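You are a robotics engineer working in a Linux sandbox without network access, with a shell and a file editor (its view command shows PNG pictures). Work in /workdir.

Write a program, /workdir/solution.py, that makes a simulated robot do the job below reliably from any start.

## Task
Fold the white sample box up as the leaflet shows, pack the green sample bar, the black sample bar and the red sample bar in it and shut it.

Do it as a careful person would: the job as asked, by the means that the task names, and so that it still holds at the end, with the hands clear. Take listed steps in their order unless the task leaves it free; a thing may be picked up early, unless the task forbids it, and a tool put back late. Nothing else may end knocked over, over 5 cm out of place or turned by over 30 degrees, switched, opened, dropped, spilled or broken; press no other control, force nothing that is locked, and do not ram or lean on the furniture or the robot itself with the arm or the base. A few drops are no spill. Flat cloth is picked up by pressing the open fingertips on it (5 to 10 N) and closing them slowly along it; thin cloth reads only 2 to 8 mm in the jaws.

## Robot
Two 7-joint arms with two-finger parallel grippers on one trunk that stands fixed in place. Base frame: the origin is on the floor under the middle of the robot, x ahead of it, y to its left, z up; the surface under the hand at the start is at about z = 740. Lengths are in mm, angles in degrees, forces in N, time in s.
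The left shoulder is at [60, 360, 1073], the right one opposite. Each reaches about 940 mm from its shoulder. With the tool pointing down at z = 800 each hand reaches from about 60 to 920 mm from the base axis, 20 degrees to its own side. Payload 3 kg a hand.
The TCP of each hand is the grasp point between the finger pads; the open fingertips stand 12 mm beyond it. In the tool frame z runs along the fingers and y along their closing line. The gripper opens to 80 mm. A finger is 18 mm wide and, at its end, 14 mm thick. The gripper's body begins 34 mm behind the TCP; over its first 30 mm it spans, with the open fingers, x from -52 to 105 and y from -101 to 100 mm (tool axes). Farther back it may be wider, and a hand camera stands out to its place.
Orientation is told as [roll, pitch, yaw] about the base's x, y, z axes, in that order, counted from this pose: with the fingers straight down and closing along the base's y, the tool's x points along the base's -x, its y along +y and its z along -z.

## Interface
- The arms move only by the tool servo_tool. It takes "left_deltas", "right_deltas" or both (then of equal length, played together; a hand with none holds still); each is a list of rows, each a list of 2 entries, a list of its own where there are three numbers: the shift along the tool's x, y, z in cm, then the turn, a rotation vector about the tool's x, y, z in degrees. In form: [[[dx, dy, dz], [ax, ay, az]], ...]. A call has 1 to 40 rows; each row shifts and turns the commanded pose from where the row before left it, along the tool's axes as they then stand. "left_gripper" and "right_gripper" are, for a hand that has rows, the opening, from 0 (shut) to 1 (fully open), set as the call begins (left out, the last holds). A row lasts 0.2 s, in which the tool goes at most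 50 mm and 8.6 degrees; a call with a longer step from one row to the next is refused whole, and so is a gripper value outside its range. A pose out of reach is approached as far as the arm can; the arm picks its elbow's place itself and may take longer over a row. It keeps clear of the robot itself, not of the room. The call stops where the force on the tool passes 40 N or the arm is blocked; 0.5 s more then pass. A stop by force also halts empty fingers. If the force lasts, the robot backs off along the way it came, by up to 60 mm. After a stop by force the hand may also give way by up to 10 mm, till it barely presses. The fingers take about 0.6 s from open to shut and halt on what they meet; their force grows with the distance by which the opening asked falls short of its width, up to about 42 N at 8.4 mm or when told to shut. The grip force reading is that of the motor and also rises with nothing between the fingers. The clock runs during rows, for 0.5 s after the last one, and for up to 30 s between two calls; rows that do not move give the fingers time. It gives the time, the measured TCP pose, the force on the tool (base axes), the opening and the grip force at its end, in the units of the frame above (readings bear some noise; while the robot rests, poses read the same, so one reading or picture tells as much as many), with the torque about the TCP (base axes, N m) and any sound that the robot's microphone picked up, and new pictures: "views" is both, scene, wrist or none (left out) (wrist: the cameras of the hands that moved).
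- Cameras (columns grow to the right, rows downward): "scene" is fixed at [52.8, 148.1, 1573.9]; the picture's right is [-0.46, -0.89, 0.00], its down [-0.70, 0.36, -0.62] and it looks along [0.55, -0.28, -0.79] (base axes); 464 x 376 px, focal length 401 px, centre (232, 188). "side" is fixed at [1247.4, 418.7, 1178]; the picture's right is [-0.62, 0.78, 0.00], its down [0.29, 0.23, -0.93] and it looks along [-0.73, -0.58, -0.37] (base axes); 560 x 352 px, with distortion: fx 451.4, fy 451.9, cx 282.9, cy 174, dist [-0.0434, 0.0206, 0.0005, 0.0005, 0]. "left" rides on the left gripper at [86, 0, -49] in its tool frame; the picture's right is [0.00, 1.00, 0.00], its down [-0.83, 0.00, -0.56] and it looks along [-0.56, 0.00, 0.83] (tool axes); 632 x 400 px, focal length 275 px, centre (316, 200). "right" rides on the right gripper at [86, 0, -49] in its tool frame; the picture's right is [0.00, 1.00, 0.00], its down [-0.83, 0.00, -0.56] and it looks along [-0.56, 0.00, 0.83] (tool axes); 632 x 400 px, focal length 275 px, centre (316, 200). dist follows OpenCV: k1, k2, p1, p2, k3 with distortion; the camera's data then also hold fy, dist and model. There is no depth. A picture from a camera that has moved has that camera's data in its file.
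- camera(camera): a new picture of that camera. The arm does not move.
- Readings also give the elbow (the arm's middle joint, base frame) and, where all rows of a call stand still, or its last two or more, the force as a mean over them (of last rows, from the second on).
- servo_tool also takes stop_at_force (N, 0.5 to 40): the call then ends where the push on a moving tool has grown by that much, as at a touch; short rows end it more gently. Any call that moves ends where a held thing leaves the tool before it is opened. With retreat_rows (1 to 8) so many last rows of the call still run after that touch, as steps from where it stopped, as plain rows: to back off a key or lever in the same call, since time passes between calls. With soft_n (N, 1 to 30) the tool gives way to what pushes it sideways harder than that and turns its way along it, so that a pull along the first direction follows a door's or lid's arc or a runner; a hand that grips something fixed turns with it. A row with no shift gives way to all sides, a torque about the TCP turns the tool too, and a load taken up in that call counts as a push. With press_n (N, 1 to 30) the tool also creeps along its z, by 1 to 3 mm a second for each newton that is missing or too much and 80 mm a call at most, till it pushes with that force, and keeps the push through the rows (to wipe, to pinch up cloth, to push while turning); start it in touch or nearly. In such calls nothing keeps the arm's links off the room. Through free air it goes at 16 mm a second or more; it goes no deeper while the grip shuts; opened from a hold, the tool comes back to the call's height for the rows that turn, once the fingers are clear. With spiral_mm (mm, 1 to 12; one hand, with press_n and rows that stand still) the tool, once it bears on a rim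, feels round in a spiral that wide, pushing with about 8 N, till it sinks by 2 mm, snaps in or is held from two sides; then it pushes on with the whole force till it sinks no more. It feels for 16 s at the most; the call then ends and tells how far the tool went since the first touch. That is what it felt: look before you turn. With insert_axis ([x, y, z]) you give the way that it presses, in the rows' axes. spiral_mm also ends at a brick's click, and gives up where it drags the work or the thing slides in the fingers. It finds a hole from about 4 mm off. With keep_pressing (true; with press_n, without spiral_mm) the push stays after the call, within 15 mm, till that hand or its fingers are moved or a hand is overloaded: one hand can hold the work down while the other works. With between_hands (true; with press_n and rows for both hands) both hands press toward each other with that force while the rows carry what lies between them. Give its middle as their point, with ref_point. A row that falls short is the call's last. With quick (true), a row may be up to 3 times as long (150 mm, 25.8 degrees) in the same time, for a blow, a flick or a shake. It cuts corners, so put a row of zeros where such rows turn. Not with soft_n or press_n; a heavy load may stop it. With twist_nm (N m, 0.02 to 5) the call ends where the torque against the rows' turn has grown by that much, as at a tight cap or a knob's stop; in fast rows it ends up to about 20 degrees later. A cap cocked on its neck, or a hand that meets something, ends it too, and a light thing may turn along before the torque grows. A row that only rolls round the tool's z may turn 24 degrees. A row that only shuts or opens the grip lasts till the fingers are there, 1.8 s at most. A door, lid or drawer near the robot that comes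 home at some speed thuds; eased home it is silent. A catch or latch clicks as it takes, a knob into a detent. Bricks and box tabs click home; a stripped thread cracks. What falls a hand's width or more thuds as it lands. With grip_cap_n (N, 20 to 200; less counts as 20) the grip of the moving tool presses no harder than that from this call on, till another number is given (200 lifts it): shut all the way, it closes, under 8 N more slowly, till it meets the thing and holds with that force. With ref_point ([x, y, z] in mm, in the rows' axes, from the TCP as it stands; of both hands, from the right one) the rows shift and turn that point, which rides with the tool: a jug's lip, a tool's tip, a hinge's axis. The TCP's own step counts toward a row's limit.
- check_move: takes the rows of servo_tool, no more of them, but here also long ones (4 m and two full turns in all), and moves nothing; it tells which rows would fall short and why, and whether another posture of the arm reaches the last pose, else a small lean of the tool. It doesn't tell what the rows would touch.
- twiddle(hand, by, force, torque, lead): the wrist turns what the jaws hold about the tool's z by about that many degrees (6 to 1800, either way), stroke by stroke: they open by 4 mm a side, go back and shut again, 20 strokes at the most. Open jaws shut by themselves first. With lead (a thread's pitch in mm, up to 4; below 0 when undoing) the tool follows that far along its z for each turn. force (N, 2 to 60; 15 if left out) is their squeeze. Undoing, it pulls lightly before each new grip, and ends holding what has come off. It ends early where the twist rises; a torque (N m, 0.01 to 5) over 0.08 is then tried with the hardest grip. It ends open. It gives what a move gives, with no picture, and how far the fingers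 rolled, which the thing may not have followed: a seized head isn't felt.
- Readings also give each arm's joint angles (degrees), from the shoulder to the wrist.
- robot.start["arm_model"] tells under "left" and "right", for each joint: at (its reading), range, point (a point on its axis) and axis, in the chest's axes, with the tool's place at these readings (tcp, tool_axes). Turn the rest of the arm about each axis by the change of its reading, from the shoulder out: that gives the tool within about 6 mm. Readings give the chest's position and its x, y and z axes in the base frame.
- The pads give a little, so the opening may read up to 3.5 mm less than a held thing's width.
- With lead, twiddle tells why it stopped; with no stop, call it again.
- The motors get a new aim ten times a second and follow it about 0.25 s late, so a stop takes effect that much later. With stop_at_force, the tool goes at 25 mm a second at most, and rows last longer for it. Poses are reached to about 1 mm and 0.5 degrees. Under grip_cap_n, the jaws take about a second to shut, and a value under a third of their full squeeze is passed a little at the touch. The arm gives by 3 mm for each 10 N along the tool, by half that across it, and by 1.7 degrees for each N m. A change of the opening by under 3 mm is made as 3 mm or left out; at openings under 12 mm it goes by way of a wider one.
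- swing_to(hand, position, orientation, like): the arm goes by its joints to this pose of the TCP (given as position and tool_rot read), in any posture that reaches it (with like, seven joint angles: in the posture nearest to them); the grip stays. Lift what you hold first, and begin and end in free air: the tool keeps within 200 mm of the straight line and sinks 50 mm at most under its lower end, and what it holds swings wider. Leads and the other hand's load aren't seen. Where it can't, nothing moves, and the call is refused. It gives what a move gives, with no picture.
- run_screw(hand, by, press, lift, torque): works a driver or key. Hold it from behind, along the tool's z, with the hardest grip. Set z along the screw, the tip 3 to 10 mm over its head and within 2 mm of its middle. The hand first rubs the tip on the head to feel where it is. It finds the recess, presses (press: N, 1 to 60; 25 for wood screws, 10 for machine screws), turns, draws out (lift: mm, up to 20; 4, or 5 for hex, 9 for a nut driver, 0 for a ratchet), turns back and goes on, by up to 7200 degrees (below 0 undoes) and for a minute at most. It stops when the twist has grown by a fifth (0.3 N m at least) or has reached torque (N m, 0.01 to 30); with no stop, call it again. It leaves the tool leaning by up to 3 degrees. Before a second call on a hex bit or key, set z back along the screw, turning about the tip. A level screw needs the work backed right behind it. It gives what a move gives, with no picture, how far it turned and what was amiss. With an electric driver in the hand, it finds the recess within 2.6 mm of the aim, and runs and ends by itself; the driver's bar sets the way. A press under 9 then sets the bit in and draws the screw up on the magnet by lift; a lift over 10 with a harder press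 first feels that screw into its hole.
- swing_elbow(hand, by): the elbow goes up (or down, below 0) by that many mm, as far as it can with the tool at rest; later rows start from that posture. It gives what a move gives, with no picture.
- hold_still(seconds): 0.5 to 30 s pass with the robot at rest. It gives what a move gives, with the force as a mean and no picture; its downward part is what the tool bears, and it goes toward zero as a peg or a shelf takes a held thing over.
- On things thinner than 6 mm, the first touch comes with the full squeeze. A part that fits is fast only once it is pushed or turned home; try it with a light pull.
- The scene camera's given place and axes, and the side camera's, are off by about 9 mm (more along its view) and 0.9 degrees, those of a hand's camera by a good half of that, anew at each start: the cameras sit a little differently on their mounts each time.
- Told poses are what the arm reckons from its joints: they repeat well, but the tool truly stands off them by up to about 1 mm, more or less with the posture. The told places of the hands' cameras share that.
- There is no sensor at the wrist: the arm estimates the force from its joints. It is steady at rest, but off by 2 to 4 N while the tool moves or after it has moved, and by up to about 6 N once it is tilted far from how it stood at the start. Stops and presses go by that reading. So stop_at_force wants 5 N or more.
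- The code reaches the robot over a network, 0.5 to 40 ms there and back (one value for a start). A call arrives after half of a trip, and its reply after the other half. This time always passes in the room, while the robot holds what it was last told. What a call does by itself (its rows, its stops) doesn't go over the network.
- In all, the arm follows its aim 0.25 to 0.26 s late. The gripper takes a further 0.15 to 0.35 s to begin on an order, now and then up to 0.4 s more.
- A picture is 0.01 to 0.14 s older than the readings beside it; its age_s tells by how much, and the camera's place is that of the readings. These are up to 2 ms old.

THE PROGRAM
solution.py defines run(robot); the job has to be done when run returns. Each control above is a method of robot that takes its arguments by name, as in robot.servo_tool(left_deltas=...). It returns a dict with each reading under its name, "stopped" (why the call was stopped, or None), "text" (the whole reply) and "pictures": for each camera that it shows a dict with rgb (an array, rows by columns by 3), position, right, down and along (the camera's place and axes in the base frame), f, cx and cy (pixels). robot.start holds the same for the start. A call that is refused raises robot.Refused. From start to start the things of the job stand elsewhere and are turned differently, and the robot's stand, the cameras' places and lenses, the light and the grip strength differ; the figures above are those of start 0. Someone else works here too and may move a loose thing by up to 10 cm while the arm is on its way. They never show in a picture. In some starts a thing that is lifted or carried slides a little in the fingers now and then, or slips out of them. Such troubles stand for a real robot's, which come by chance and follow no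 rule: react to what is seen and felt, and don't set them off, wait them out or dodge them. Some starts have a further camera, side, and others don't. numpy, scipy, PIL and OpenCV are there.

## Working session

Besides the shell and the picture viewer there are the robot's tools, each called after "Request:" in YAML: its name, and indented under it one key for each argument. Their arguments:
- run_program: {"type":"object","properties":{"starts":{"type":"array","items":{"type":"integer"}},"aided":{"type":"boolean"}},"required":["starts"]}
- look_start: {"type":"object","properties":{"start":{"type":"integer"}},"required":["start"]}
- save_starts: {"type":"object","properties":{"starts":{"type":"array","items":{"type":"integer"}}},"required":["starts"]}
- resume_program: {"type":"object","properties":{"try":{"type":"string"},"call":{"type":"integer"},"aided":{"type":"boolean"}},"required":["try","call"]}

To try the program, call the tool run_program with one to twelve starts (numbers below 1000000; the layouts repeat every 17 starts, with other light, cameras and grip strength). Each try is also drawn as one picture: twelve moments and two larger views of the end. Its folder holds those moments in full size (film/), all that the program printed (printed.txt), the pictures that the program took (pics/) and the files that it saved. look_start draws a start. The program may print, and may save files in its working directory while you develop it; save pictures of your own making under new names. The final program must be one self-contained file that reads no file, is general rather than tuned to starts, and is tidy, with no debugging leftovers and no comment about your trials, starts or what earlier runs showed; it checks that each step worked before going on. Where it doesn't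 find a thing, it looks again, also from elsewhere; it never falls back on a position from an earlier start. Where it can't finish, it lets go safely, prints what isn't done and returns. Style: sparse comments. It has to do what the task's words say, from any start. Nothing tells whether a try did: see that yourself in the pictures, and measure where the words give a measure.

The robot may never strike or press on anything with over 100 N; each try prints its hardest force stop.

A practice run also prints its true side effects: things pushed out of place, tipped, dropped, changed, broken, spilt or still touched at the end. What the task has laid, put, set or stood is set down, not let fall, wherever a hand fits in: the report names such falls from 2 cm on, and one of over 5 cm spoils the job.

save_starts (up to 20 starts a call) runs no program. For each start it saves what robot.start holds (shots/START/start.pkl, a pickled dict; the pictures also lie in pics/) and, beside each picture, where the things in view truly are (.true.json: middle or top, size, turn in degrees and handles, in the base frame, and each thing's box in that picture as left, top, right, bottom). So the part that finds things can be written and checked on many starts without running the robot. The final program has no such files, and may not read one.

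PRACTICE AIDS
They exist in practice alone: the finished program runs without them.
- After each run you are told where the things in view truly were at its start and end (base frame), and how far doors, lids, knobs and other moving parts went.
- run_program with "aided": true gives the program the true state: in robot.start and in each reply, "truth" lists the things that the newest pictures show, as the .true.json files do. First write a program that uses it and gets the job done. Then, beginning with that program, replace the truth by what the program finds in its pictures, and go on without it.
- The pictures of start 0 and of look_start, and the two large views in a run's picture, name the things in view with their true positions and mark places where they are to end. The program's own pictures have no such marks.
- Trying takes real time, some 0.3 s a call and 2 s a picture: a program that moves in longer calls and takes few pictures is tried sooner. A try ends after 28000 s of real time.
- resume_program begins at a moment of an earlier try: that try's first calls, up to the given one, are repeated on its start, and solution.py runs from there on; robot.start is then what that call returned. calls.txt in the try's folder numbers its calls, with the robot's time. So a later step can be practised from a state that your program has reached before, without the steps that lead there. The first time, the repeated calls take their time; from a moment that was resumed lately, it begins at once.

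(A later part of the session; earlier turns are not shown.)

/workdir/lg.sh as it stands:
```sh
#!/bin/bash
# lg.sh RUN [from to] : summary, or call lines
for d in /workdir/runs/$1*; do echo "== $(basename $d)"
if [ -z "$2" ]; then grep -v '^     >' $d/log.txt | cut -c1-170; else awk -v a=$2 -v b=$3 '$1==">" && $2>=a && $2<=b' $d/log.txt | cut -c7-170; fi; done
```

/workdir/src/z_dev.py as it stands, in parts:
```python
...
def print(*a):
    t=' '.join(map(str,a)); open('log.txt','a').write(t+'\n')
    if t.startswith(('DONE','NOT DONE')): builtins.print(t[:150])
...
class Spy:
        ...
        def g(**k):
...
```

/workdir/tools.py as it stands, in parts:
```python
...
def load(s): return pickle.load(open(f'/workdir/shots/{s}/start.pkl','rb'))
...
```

```bash
cd /workdir && ./lg.sh 070 | grep -v "held thing left"; cat src/b_eyes.py
```

```text
== 070_start33
250 553s survey 0 (584,64,3) fw=89 wt=80 iw=99 lf=10 s+=89 fe+=90 be+=92 s-=89 fe-=90 be-=89  
274 608s up the flap 1 (587,67,4) lf=99  
284 627s up a wing 0 (579,57,0)   
302 664s up a wing 1 (579,58,1) w+=48  
321 705s up a wing 1 (580,57,-0) w-=46  
NOT DONE folding up a wing dev stop


def mirrored(half):
    return half + [(u, -v) for u, v in half[::-1]]


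def strip(u0, u1, v):
    return mirrored([(u0, v), (u1, v)])


# Each panel of the flat blank: parent, a point on its crease, the way it extends, its outline.
PANELS = {
    'base': (None, None, None, strip(-BASE_U, BASE_U, BASE_V)),
    'front': ('base', (BASE_U, 0), 0, strip(BASE_U, 120, 96.5)),
    'top': ('front', (120, 0), 0, strip(120, 126.5, 94)),
    'inner': ('top', (126.5, 0), 0, mirrored([(126.5, 94), (168, 91.5)])),
    'back': ('base', (-BASE_U, 0), 180, strip(-BASE_U, -120, 96.5)),
    'lid': ('back', (-120, 0), 180, strip(-120, -262.5, LID_V)),
    'flap': ('lid', (-262.5, 0), 180, mirrored([(-262.5, 88.5), (-299, 77)])),
}
for _s in HANDS:
    for _part, _parent, _crease, _heading, _shape in (
            (('side', _s), 'base', (0, BASE_V), 90, [(-74, 96.5), (74, 96.5), (74, 140), (-74, 140)]),
            (('ear', _s, 1), ('side', _s), (74, 0), 0, [(74, 99), (129.5, 99), (129.5, 128.5), (109, 138.5), (74, 138.5)]),
            (('ear', _s, -1), ('side', _s), (-74, 0), 180, [(-74, 99), (-124.5, 99), (-124.5, 128.5), (-104, 138.5), (-74, 138.5)]),
            (('wing', _s), 'lid', (0, LID_V), 90,
             [(-124, 92), (-130, 104), (-142, 115.5), (-163, 127.5), (-244, 128), (-259, 92)])):
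        PANELS[_part] = (_parent, (_crease[0], _s * _crease[1]), _s * _heading, [(u, _s * v) for u, v in _shape])
HINGES = [part for part in PANELS if part != 'base']
SWING = {'side': 115, 'ear': 125, 'front': 100, 'top': 110, 'inner': 115, 'back': 95, 'lid': 100, 'flap': 125, 'wing': 100}


def soft(x, zero, one):
    return np.clip((x - zero) / (one - zero), 0, 1)


def grid(xs, ys):
    return np.array([(x, y) for x in xs for y in ys], float)


def around(value, span, step):
    return np.arange(value - span, value + span + step / 2, step)


def slab(outline, height):
    """The lower and the upper face of a flat piece, with six corners each."""
    outline = list(outline) + [outline[-1]] * (6 - len(outline))
    return np.array([[(u, v, z) for u, v in outline] for z in (0, height)], float)


def rim(slabs, is_cut, spacing):
    """Points along the outlines of slabs: rows of slab, corner, share of the way to the next, cut or creased."""
    rows = []
    for k, (face, _) in enumerate(slabs):
        for i in range(6):
            ends = face[[i, (i + 1) % 6], :2]
            n = int(np.linalg.norm(ends[1] - ends[0]) / spacing)
            rows += [(k, i, (j + 0.5) / n, is_cut(k, ends)) for j in range(n)]
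    return [np.array(column) for column in zip(*rows)]


def is_cut_edge(k, ends):
    part = list(PANELS)[k]
    creases = [PANELS[hinge][1:3] for hinge in HINGES if part in (hinge, PANELS[hinge][0])]
    return not any(np.abs((ends - point) @ cs(heading)).max() < 1 for point, heading in creases)


BLANK = np.array([slab(panel[3], CARD) for panel in PANELS.values()])
BLANK_RIM = rim(BLANK, is_cut_edge, 5)
BRICK = slab(strip(-BAR[0] / 2, BAR[0] / 2, BAR[1] / 2), BAR[2])[:, :4].reshape(8, 3)
HALO = (BRICK - 9 * UP) * (1 + 10 / BAR) + 9 * UP
PAGE = slab([(-211, 0), (211, 0), (211, -302), (-211, -302)], 1)[None]
PAGE_RIM = rim(PAGE, lambda k, ends: True, 6)
LEAFLET = PAGE @ rx(-60).T + 3 * UP


def folded(angle):
    """The blank's panels in the box frame, folded by these hinge angles."""
    placed = {'base': (np.eye(3), np.zeros(3))}
    for part in HINGES:
        parent, crease, heading, _ = PANELS[part]
        turn, point = rz(heading) @ ry(-angle[part]) @ rz(-heading), vec(*crease, CARD / 2)
        axes, origin = placed[parent]
        placed[part] = axes @ turn, origin + axes @ (point - turn @ point)
    return np.array([flat @ axes.T + origin for flat, (axes, origin) in zip(BLANK, placed.values())])


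def differ(angle, other):
    change = {part: angle[part] - other[part] for part in HINGES}
    change['inner'] += change.pop('top')  # the wall top is too narrow to be read by itself
    return max(map(abs, change.values()))


class Camera:
    def __init__(self):
        self.mount = np.zeros(6)  # shift and turn from its told place
        self.wood = vec(-0.16, -0.33, -0.57)  # log colour of the wood against white card
        self.white = np.log(vec(190, 190, 190))


class Picture:
    """One view of a hand camera, with its colours taken relative to the table's wood."""

    ROWS = 268  # the fingers show below this row

    def __init__(self, shot, camera):
        self.camera = camera
        self.position = np.array(shot['position'], float)
        self.axes = np.stack([shot['right'], shot['down'], shot['along']], 1)
        self.lens = vec(shot['f'], shot.get('fy', shot['f'])), vec(shot['cx'], shot['cy']) - 0.5
        self.dist = shot.get('dist')
        self.settle()
        log = np.log(np.asarray(shot['rgb'])[:self.ROWS].astype(np.float32) + 4)
        warm, mid = log[..., 0] - log[..., 2], log[..., 1] - log[..., 2]
        wood = (warm > 0.25) & (mid > 0.35 * warm) & (mid < 0.8 * warm) & (log[..., 0] > 4.2)
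        if wood.sum() > 3000:
            camera.white = np.median(log[wood], 0) - camera.wood
        self.colour = cv2.GaussianBlur(log - camera.white.astype(np.float32), (0, 0), 0.8)
        red, green, blue = np.moveaxis(self.colour, -1, 0)
        self.light, self.warm, self.green = (red + green + blue) / 3, red - blue, green - (red + blue) / 2
        self.tones = np.dstack([self.light, -2.5 * self.warm])
        self.wood = (soft(self.warm, 0.15, 0.3) * soft(self.warm, 0.75, 0.6) * soft(self.green, -0.07, -0.02)
                     * soft(self.green, 0.16, 0.1) * soft(self.light, -1.4, -1.1))
        grey = soft(np.abs(self.warm) + np.abs(self.green), 0.3, 0.17)
        self.card = (grey * (soft(self.light, -0.6, -0.3) - 0.3 * soft(self.light, -0.9, -1.3))
                     - (1 - grey) * (0.3 + 0.7 * soft(self.light, -0.95, -0.6)))
        self.glare = grey * soft(self.light, -0.9, -0.6)
        self.marble = {'green': soft(self.green, 0.13, 0.22) * soft(np.abs(self.warm + 0.2), 0.45, 0.3),
                       'black': soft(np.abs(self.green), 0.16, 0.1) * soft(self.light, -0.55, -0.75) * soft(self.light + 5 * self.warm, -0.85, -1.2),
                       'red': soft(self.green, -0.09, -0.18) * soft(self.warm, 0.15, 0.3)}

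    def settle(self):
        """Applies the camera's offset on its mount."""
        self.eye = self.position + self.axes @ self.camera.mount[:3]
        self.eye_axes = self.axes @ about(self.camera.mount[3:])

    def project(self, points):
        local = (points - self.eye) @ self.eye_axes
        xy = local[..., :2] / np.maximum(local[..., 2:], 20)
        if self.dist is not None:
            k1, k2, _, _, k3 = self.dist
            r2 = np.minimum((xy ** 2).sum(-1, keepdims=True), 2.5)
            xy = xy * (1 + r2 * (k1 + r2 * (k2 + r2 * k3)))
        return xy * self.lens[0] + self.lens[1]

    def sees(self, pixels, margin=0):
        return ((pixels >= margin) & (pixels <= np.array(self.light.shape[::-1]) - 1 - margin)).all(-1)

    def shows(self, bar):
        return self.sees(self.project(bar.world(BRICK[4:])), -2).all()

    def pick(self, image, pixels):
        """Nearest pixel values; 0 outside the picture."""
        index = np.clip(np.rint(pixels), 0, np.array(image.shape[1::-1]) - 1).astype(int)
        return image[index[..., 1], index[..., 0]] * self.sees(pixels)

    def cover(self, solids):
        """The mask of the pixels that these convex solids cover."""
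        mask = np.zeros(self.light.shape, np.uint8)
        for pixels in self.project(np.asarray(solids)):
            cv2.fillConvexPoly(mask, cv2.convexHull(np.rint(pixels.reshape(-1, 2) * 8).astype(np.int32)), 1, shift=3)
        return mask > 0

    def sharpness(self, solid):
        """How much of a convex solid's outline lies on an edge."""
        hull = cv2.convexHull(self.project(solid).astype(np.float32))[:, 0]
        sides = np.roll(hull, -1, 0) - hull
        lengths = np.linalg.norm(sides, axis=1)
        points = hull[:, None] + sides[:, None] * np.linspace(0.05, 0.95, 12)[:, None]
        normal = (sides @ [[0, -2], [2, 0]] / lengths[:, None])[:, None]
        inner, outer = (cv2.remap(self.colour, (points + d).astype(np.float32), None, cv2.INTER_LINEAR,
                                  borderMode=cv2.BORDER_REPLICATE) for d in (-normal, normal))
        return np.average(soft(np.linalg.norm(inner - outer, axis=-1), 0.2, 0.7).mean(1), weights=lengths)


class Edges:
    """The points on the outlines of card faces at which a picture should show an edge."""

    def __init__(self, picture, slabs, rim):
        owner, corner, t, cut = rim
        across = slabs[:, 1, 0] - slabs[:, 0, 0]
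        upper = ((picture.eye - slabs[:, 0, 0]) * across).sum(1) > 0
        faces = slabs[np.arange(len(slabs)), upper.astype(int)]
        facing = across * np.where(upper, 1, -1)[:, None] / np.linalg.norm(across, axis=1, keepdims=True)
        sides = np.roll(faces, -1, 1) - faces
        outward = np.cross(sides, facing[:, None])
        outward *= np.sign(((faces - faces.mean(1, keepdims=True)) * outward).sum(-1, keepdims=True))
        outward /= np.linalg.norm(outward, axis=-1, keepdims=True) + 1e-9
        points = faces[owner, corner] + sides[owner, corner] * t[:, None]
        pixels = picture.project(points)
        along = picture.project(points + 0.01 * sides[owner, corner]) - pixels
        normal = along @ [[0, -1], [1, 0]] / (np.linalg.norm(along, axis=1, keepdims=True) + 1e-9)
        normal *= np.sign(((picture.project(points + outward[owner, corner]) - pixels) * normal).sum(1, keepdims=True))

        # Where each line of sight crosses each face's plane, and how far inside its outline.
        rays = points - picture.eye
        slope = rays @ facing.T
        depth = ((faces[:, 0] - picture.eye) * facing).sum(1) / np.where(np.abs(slope) < 1e-6, 1e-6, slope)
        beyond = (((picture.eye - faces) * outward).sum(-1)
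                  + depth[..., None] * (rays @ outward.reshape(-1, 3).T).reshape(len(rays), -1, 6))
        inside = np.where(outward.any(-1), beyond, -np.inf).max(-1) < np.where(cut, 2.5, -1)[:, None]
        inside[np.arange(len(owner)), owner] = False
        hidden = (inside & (depth > 0) & (depth < 0.996)).any(1)
        backed = picture.pick(picture.cover(faces), pixels + 2.5 * normal)
        brown = cut & ((rays * outward[owner, corner]).sum(1) < -0.45 * np.linalg.norm(rays, axis=1))
        shown = ~hidden & picture.sees(pixels, 3)

        # A cut edge shows as a brown strip; with card behind it, its far side is an edge too.
        near, far = np.flatnonzero(shown & (brown | ~backed)), np.flatnonzero(shown & brown & backed)
        keep = np.r_[near, far]
        self.picture, self.normal, self.cut = picture, np.r_[normal[near], -normal[far]], cut[keep]
        self.at = owner[keep], np.r_[upper[owner[near]], ~upper[owner[far]]].astype(int), corner[keep], t[keep, None]

    def pixels(self, slabs):
        owner, face, corner, t = self.at
        return self.picture.project(slabs[owner, face, corner] * (1 - t) + slabs[owner, face, (corner + 1) % 6] * t)

    def contrast(self, slabs, reach):
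        """How much lighter or greyer it is inside than outside, at whole pixel offsets up to `reach`."""
        at = self.pixels(slabs)[:, None] + self.normal[:, None] * np.arange(-reach - 1, reach + 2)[:, None]
        if not len(at):
            return np.zeros((0, 2 * reach + 1))
        tones = cv2.remap(self.picture.tones, at.astype(np.float32), None, cv2.INTER_LINEAR, borderMode=cv2.BORDER_REPLICATE)
        return np.linalg.norm(np.maximum(tones[:, :-2] - tones[:, 2:], 0), axis=-1)

    def match(self, slabs, reach):
        """Where the picture has its edge near each point, and how far that can be trusted."""
        contrast = self.contrast(slabs, reach + 1)
        offsets = np.arange(-reach, reach + 1)
        peak = (contrast[:, 1:-1] >= contrast[:, :-2]) & (contrast[:, 1:-1] >= contrast[:, 2:])
        strength = peak * np.minimum(contrast[:, 1:-1], 0.6)
        best = np.argmax(strength * (1 - 0.5 * np.abs(offsets) / reach), 1)
        rows = np.arange(len(best))
        low, mid, high = (contrast[rows, best + k] for k in range(3))
        offset = offsets[best] + np.clip(0.5 * (high - low) / np.maximum(2 * mid - low - high, 1e-3), -0.5, 0.5)
        trust = soft(strength[rows, best], 0.1, 0.45) * np.where(self.cut, 1, 0.5)
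        return self.pixels(slabs) + self.normal * offset[:, None], trust


def refine(pictures, model, rim, values, spread, reaches):
    """Fits a model's outlines to the pictures' edges.

    `model` turns values into slabs; `spread` is how far each value is expected to be off.
    Returns the values and the share of the outline that lies on an edge.
    """
    values = expected = np.array(values, float)
    for reach in reaches:
        slabs = model(values)
        found = [(edges, *edges.match(slabs, reach)) for edges in (Edges(picture, slabs, rim) for picture in pictures)]
        trust = np.concatenate([weight for _, _, weight in found])
        if len(trust) < 20:
            return values, 0.0

        def misses(values):
            slabs = model(values)
            return np.concatenate([((edges.pixels(slabs) - target) * edges.normal).sum(1) for edges, target, _ in found])

        def residuals(x):
            miss, scale = misses(expected + spread * x), 0.25 * reach + 0.2
            return np.r_[trust * scale * np.sign(miss) * np.sqrt(np.log1p((miss / scale) ** 2)), 0.5 * x]

        values = expected + spread * least_squares(residuals, (values - expected) / spread, max_nfev=12, ftol=1e-4).x
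    return values, np.mean((np.abs(misses(values)) < 1.3) & (trust > 0.1))


def search(pictures, terms, places, yaws):
    """Scores frames on a grid; `terms` pair points of the frame with a map of each picture.

    Returns the frames at the best places, best first.
    """
    if not len(places):
        return []
    places = np.c_[places, np.zeros(len(places))]
    scores = np.zeros((len(yaws), len(places)))
    for points, of in terms:
        maps = [cv2.GaussianBlur(of(picture).astype(np.float32), (0, 0), 1.2) for picture in pictures]
        for i, yaw in enumerate(yaws):
            world = Frame(0, 0, yaw).world(points) + places[:, None]
            scores[i] += sum(picture.pick(image, picture.project(world)).mean(1) for picture, image in zip(pictures, maps))
    best, left = [], scores.max(0)
    while len(best) < 4 and np.isfinite(left).any():
        k = left.argmax()
        best.append(Frame(*places[k, :2], yaws[scores[:, k].argmax()]))
        left[np.linalg.norm(places - places[k], axis=1) < 35] = -np.inf
    return best


def climb(score, values, steps, shrinks):
    """Raises a score by changing one value at a time, in ever smaller steps."""
    values, best = np.array(values, float), score(values)
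    for step in [np.diag(steps) / 2 ** k for k in range(shrinks)]:
        for _ in range(12):
            before = best
            for change in [*step, *-step]:
                better = score(values + change)
                if better > best:
                    values, best = values + change, better
            if best == before:
                break
    return values, best


class BoxFit:
    """Fits the box's place and hinge angles to a pair of pictures."""

    def __init__(self, pictures, bars, expected):
        self.pictures, self.expected = pictures, expected
        bricks = np.reshape([bar.world(BRICK) for bar in bars], (-1, 8, 3))
        self.bases = [np.where(picture.cover(bricks), -picture.card, picture.card) for picture in pictures]

    def area(self, slabs):
        """How well the colours agree: card where the box is, but for the bars that lie in view on its base."""
        total = 0
        for picture, base in zip(self.pictures, self.bases):
            others = picture.cover(slabs[1:])
            total += picture.card[others].sum() + base[picture.cover(slabs[:1]) & ~others].sum()
        return total

    def score(self, box, angle):
        slabs = box.world(folded(angle))
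        contrast = np.vstack([Edges(picture, slabs, BLANK_RIM).contrast(slabs, 1) for picture in self.pictures])
        lines = soft((contrast * (0.8, 1, 0.8)).max(1), 0.05, 0.35) - 0.4
        surprise = sum(min(abs(angle[part] - self.expected[part]) / 25, 1) for part in HINGES)
        return self.area(slabs) / 60 + lines.sum() - 12 * surprise

    def place(self, box, angle):
        slabs = folded(angle)
        values, _ = climb(lambda p: self.area(Frame(*p).world(slabs)), (*box.xy, box.yaw), (8, 8, 3), 3)
        frames = [self.settle(frame, angle, [], (5, 3))[0] for frame in (box, Frame(*values))]
        return max(frames, key=lambda frame: self.score(frame, angle))

    def settle(self, box, angle, parts, reaches):
        def angles(values):
            return {**angle, **dict(zip(parts, values[3:]))}

        values, share = refine(self.pictures, lambda p: Frame(*p[:3]).world(folded(angles(p))), BLANK_RIM,
                               [*box.xy, box.yaw] + [angle[part] for part in parts], np.r_[9, 9, 3, [2.5] * len(parts)], reaches)
        return Frame(*values[:3]), angles(values), share

    def swing(self, box, angle, part):
        def turned(values):
            return max(({**angle, part: a} for a in values), key=lambda other: self.score(box, other))

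        most = SWING[part if isinstance(part, str) else part[0]]
        coarse = turned([angle[part], *range(0, most + 1, 5)])[part]
        return turned(np.clip(around(coarse, 3, 1.5), 0, most))

    def fit(self, box, angle, parts):
        box = self.place(box, angle)
        for _ in range(2):
            start = angle
            for part in parts:
                angle = self.swing(box, angle, part)
            if differ(angle, start) < 10:
                break
            box = self.place(box, angle)
        box, angle, share = self.settle(box, angle, parts, (3, 2))
        return self.score(box, angle), share, box, angle


class Bar(Frame):
    """The frame of a bar's underside; xy is under its middle, and z is 0 when it lies on the table."""

    def __init__(self, x, y, yaw, z=0.0, roll=0.0, pitch=0.0):
        super().__init__(x, y, yaw, z)
        self.values = vec(x, y, yaw, z, roll, pitch)
        self.axes = self.axes @ ry(pitch) @ rx(roll)
        self.origin = self.origin + BAR[2] / 2 * (UP - self.axes[:, 2])
        self.level = z < 9 and max(abs(roll), abs(pitch)) < 8


class BarFit:
    """Fits a bar of one colour to the pictures in which it lies in full view."""

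    def __init__(self, pictures, name, guess):
        self.views = [(picture, np.dstack([picture.marble[name], picture.wood, picture.glare]).astype(np.float32))
                      for picture in pictures if picture.shows(guess)]

    def cues(self, bar):
        """The shares of its colour, of wood and of glare on the bar's top and round it, and its outline's sharpness."""
        rows = []
        for picture, maps in self.views:
            top, body, halo = (picture.cover([bar.world(solid)]) for solid in (BRICK[4:], BRICK, HALO))
            rows.append([*cv2.mean(maps, top.view(np.uint8))[:3], *cv2.mean(maps, (halo & ~body).view(np.uint8))[:3],
                         picture.sharpness(bar.world(BRICK))])
        return np.mean(rows, 0)

    def fit(self, guess, steps):
        free = np.flatnonzero(steps)

        def bar(values):
            full = guess.values.copy()
            full[free] = values
            return Bar(*full)

        def score(values):
            return self.cues(bar(values)) @ (1, -1, 0, -0.6, 0.6, 0, 0.6) - np.abs(bar(values).values[4:]).max() // 50

        values, best = climb(score, guess.values[free], np.take(steps, free), 4)
        return best, bar(values)

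    def best(self, guess):
        """The fitted bar and a rating from 0 to 1. Its height and tilt need two views."""
        if not self.views:
            return 0, None
        if len(self.views) == 1:
            _, bar = self.fit(guess, (4, 4, 6, 0, 0, 0))
        else:
            score, bar = self.fit(Bar(*guess.values[:4]), (4, 4, 6, 4, 0, 0))
            if bar.z > 7:
                starts = [Bar(*bar.values[:4], *tilt) for tilt in ((0, 25), (0, -25), (25, 0), (-25, 0))]
                tilted = max((self.fit(start, (4, 4, 6, 4, 8, 8)) for start in starts), key=lambda fit: fit[0])
                bar = tilted[1] if tilted[0] > score + 0.03 else bar
            else:
                _, bar = self.fit(Bar(*bar.values[:3]), (1, 1, 2, 0, 0, 0))
        return self.cues(bar) @ (0.6, -0.6, 0.2, -0.6, 0, 0, 0.4) - 0.1 * (not bar.level), bar


class Eyes:
    def __init__(self, robot):
        self.robot = robot
        self.cameras = {h: Camera() for h in HANDS}

    def picture(self, h):
        return Picture(self.robot.camera(camera=HANDS[h])['pictures'][HANDS[h]], self.cameras[h])

    @staticmethod
    def box_terms(angle):
        faces = folded(angle)[:, 1]
        inside = (0.8 * faces + 0.2 * faces.mean(1, keepdims=True)).reshape(-1, 3)
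        ring = np.unique([(*(corner[:2] + d), 0) for corner in faces.reshape(-1, 3)
                          for d in ((18, 0), (-18, 0), (0, 18), (0, -18))], axis=0)
        hulls = [cv2.convexHull(face[:, :2].astype(np.float32)) for face in faces]
        clear = [max(cv2.pointPolygonTest(hull, tuple(p[:2]), True) for hull in hulls) < -12 for p in ring]
        return [(inside, lambda picture: picture.card), (ring[clear], lambda picture: -picture.card)]

    def find_box(self, pictures, angle, places, yaws):
        terms = self.box_terms(angle)
        box = search(pictures, terms, places, yaws)[0]
        return search(pictures, terms, box.xy + grid(around(0, 24, 6), around(0, 24, 6)), around(box.yaw, 10, 2))[0]

    def calibrate(self, pictures, box):
        """Finds how the cameras sit on their mounts and how they show white, from several views of the flat blank."""
        def model(values):
            self.cameras[1].mount, self.cameras[-1].mount = values[3:9], values[9:]
            for picture in pictures:
                picture.settle()
            return Frame(*values[:3]).world(BLANK)

        values, share = refine(pictures, model, BLANK_RIM, np.r_[box.xy, box.yaw, np.zeros(12)],
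                               np.r_[20, 20, 5, [4, 4, 9, 0.5, 0.5, 0.5] * 2], (16, 12, 9, 6, 3, 2))
        model(values)
        if share < 0.7:
            return None
        box = Frame(*values[:3])
        for camera in self.cameras.values():
            tint = np.median(np.vstack([picture.colour[picture.cover(box.world(BLANK))]
                                        for picture in pictures if picture.camera is camera]), 0)
            camera.wood -= tint - tint.mean()
        return box

    def read_box(self, pictures, box, likely, parts, bars):
        """The box's frame and the angles of these hinges, or None; `likely` lists sets of angles, the expected first."""
        fitter = BoxFit(pictures, bars, likely[0])
        guesses = [angle for k, angle in enumerate(likely) if all(differ(angle, other) > 20 for other in likely[:k])]
        fits = [fitter.fit(box, angle, parts) for angle in guesses]
        if max(share for _, share, _, _ in fits) < 0.7:
            near = box.xy + grid(around(0, 140, 20), around(0, 140, 20))
            fits += [fitter.fit(self.find_box(pictures, angle, near, around(box.yaw, 48, 8)), angle, parts) for angle in guesses]
        _, share, box, angle = max(fits, key=lambda fit: fit[0])
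        return (box, angle) if share > 0.6 else None

    @staticmethod
    def table_edge(pictures, point, across, along):
        """The outermost place where the wood ends; a view from outside also shows the table's side."""
        found = []
        for picture in pictures:
            inner, outer = (picture.project(np.array([[(*point(a + d, b), TABLE) for b in along] for a in across], float))
                            for d in np.array([-1, 1]) * (across[1] - across[0]) * 2)
            step = (picture.pick(picture.wood, inner) - picture.pick(picture.wood, outer)) * picture.sees(inner) * picture.sees(outer)
            score = np.convolve(step.mean(1), np.ones(5) / 5, 'same')
            if score.max() > 0.25:
                found.append(score.argmax())
        return across[int(np.percentile(found, 30))] if found else None

    def table_edges(self, pictures):
        left = self.table_edge(pictures, lambda y, x: (x, y), range(-100, 300, 2), range(300, 850, 10))
        if left is None:
            return None, None
        return left, self.table_edge(pictures, lambda x, y: (x, y), range(400, 100, -2), range(left - 300, left, 10))

    @staticmethod
    def find_leaflets(pictures):
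        """The leaflets on either side of the bars; each frame lies under the middle of one's lower edge."""
        leaflets = []
        for end, xs in ((1, range(600, 900, 6)), (-1, range(800, 1100, 6))):
            page = [(x, 9) for x in range(-120, 0, 14)] + [(-7, z) for z in (20, 35, 50, 70, 90)]
            table = [(x, 10) for x in range(-120, 20, 14)] + [(14, y) for y in (0, -10, -20)]
            terms = [(np.array([(end * x, -0.58 * z, z + 3) for x, z in page]), lambda picture: picture.card),
                     (np.array([(end * x, y, 0) for x, y in table]), lambda picture: -picture.card)]
            corner = search(pictures, terms, grid(xs, range(-560, -150, 6)), range(-20, 21, 4))[0]
            values, share = refine(pictures, lambda p: Frame(*p).world(LEAFLET), PAGE_RIM,
                                   (*corner.world((-211 * end, 0, 0))[:2], corner.yaw), vec(9, 9, 3), (6, 3, 2))
            if share > 0.3:
                leaflets.append(Frame(*values))
        return leaflets

    @staticmethod
    def find_bar(pictures, name, places, known):
        """The bar of this colour, where it was known to be or at one of the places, or None."""
        fits = [(0.5, None)]
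        if known is not None:
            rating, bar = BarFit(pictures, name, known).best(known)
            unmoved = bar is not None and np.linalg.norm(bar.xy - known.xy) < 8
            if unmoved and rating > 0.5:
                return bar
            fits.append((rating + 0.1 * unmoved, bar))
        height = np.full(len(places), TABLE + BAR[2])
        places = places[np.max([p.pick(p.marble[name], p.project(np.c_[places, height])) for p in pictures], 0) > 0.5]
        top = np.c_[grid((-38, -30, -10, 10, 30, 38), (-15, 0, 15)), np.full(18, BAR[2])]
        ring = np.c_[np.r_[grid((-30, 0, 30), (-33, 33)), grid((-56, 56), (-10, 10))], np.full(10, 12)]
        terms = [(top, lambda p: p.marble[name] - p.wood), (ring, lambda p: -0.6 * p.marble[name])]
        guesses = [Bar(*frame.xy, frame.yaw) for frame in search(pictures, terms, places, range(0, 180, 10))]
        fits += [BarFit(pictures, name, guess).best(guess) for guess in guesses]
        return max(fits, key=lambda fit: fit[0])[1]
```

```bash
cd /workdir && cp -r src src_bak70 && ls runs/067_start37 && for f in a_base b_eyes c_job; do awk -v f=$f 'length>120{print f":"NR": "length}' src/$f.py; done; grep -l "left the tool" runs/06[3-9]*/log.txt | head -30; grep -h "packing.*left the tool" runs/06*/log.txt | cut -c1-200; python -m pyflakes --version 2>&1 | head -1
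```

```text
calls.txt
film
film.png
joints.txt
log.txt
looks.pkl
pics
printed.txt
shots.pkl
solution.py
a_base:26: 122
b_eyes:24: 123
b_eyes:25: 132
b_eyes:30: 123
b_eyes:129: 149
b_eyes:223: 125
b_eyes:256: 121
b_eyes:279: 123
b_eyes:337: 129
b_eyes:463: 121
b_eyes:469: 129
b_eyes:478: 122
b_eyes:480: 134
c_job:69: 131
c_job:122: 123
c_job:131: 125
c_job:134: 121
c_job:139: 121
c_job:217: 123
c_job:277: 122
c_job:412: 122
c_job:441: 121
c_job:572: 132
c_job:675: 124
runs/063_start10/log.txt
runs/063_start11/log.txt
runs/063_start14/log.txt
runs/063_start4/log.txt
runs/064_start3/log.txt
runs/064_start4/log.txt
runs/065_start17/log.txt
runs/065_start29/log.txt
runs/067_start38/log.txt
runs/067_start44/log.txt
packing the red bar: stopped in row 8 (right hand): the held thing left the tool; the commanded pose is now the measured one
packing the red bar: stopped in row 11 (right hand): the held thing left the tool; the commanded pose is now the measured one
packing the black bar: stopped in row 4 (right hand): the held thing left the tool; the commanded pose is now the measured one
python3.13: No module named pyflakes
```

```bash
cd /workdir && python - <<'E'
import pickle,glob
for d in sorted(glob.glob('runs/06[3-9]_*')):
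    try: L=pickle.load(open(d+'/looks.pkl','rb'))
    except Exception: continue
    t=L[-1]['truth']; g=lambda k:(t.get('white sample box '+k) or {}).get('now')
    print(d[5:],[g(k) for k in ('lid flap','lid','back wall','wall top','inner wall','left lid wing')], L[-1]['state']['near_edge'], L[-1]['state']['left_edge'])
E
```

```text
063_start0 [98.9, 92.1, None, 80.0, 98.9, 87.4] 242 98
063_start10 [100.3, 92.2, None, 80.6, 98.3, 87.4] 246 100
063_start11 [100.3, 92.3, None, 80.1, 98.8, 87.4] 294 150
063_start14 [None, 92.3, None, 80.2, 98.7, 87.4] 242 48
063_start4 [None, None, -0.0, 41.8, 61.6, None] 298 -2
063_start5 [99.9, 92.2, None, 79.5, 99.4, 87.4] 244 100
064_start1 [100.5, 91.7, None, 80.6, 98.3, 87.4] 244 50
064_start11 [None, 92.2, None, 80.9, 98.0, 87.4] 294 150
064_start15 [99.4, 92.2, None, 80.5, 98.4, 87.4] 244 98
064_start3 [100.1, 92.2, None, 80.5, 98.4, 87.4] 244 0
064_start4 [None, 92.2, None, 79.6, 99.3, 87.4] 296 -2
064_start7 [99.6, -0.1, None, 80.9, None, 43.4] 296 148
065_start17 [None, 91.9, None, 80.7, 98.3, 87.4] 242 98
065_start19 [99.9, 92.2, None, 79.0, 99.9, 87.4] 246 48
065_start24 [None, 92.0, None, 77.5, 101.3, 87.4] 296 148
065_start26 [None, 92.3, None, 78.9, 99.9, 87.4] 244 98
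065_start29 [None, 92.2, None, 80.2, 98.7, 87.4] 244 50
065_start30 [None, 92.2, None, 78.6, 100.3, 87.4] 296 150
067_start23 [None, 91.9, None, 89.2, 89.9, 87.4] 294 150
067_start25 [None, 92.3, None, 89.0, 90.0, 87.4] 244 148
067_start33 [None, None, -0.0, 79.0, 99.8, 0.1] 244 150
067_start35 [None, 92.2, None, 89.2, 89.8, 87.4] 244 50
067_start37 [100.2, 92.3, 90.4, 87.7, 91.3, 87.4] 244 -2
067_start38 [100.4, 91.9, None, 88.8, 90.2, 87.4] 294 0
067_start39 [99.5, 92.2, None, 87.2, 91.8, 87.4] 244 100
067_start44 [99.9, 92.8, None, 80.3, 98.6, 87.4] 246 100
069_start33 [100.0, 92.3, None, 88.7, 90.3, 87.4] 244 150
```

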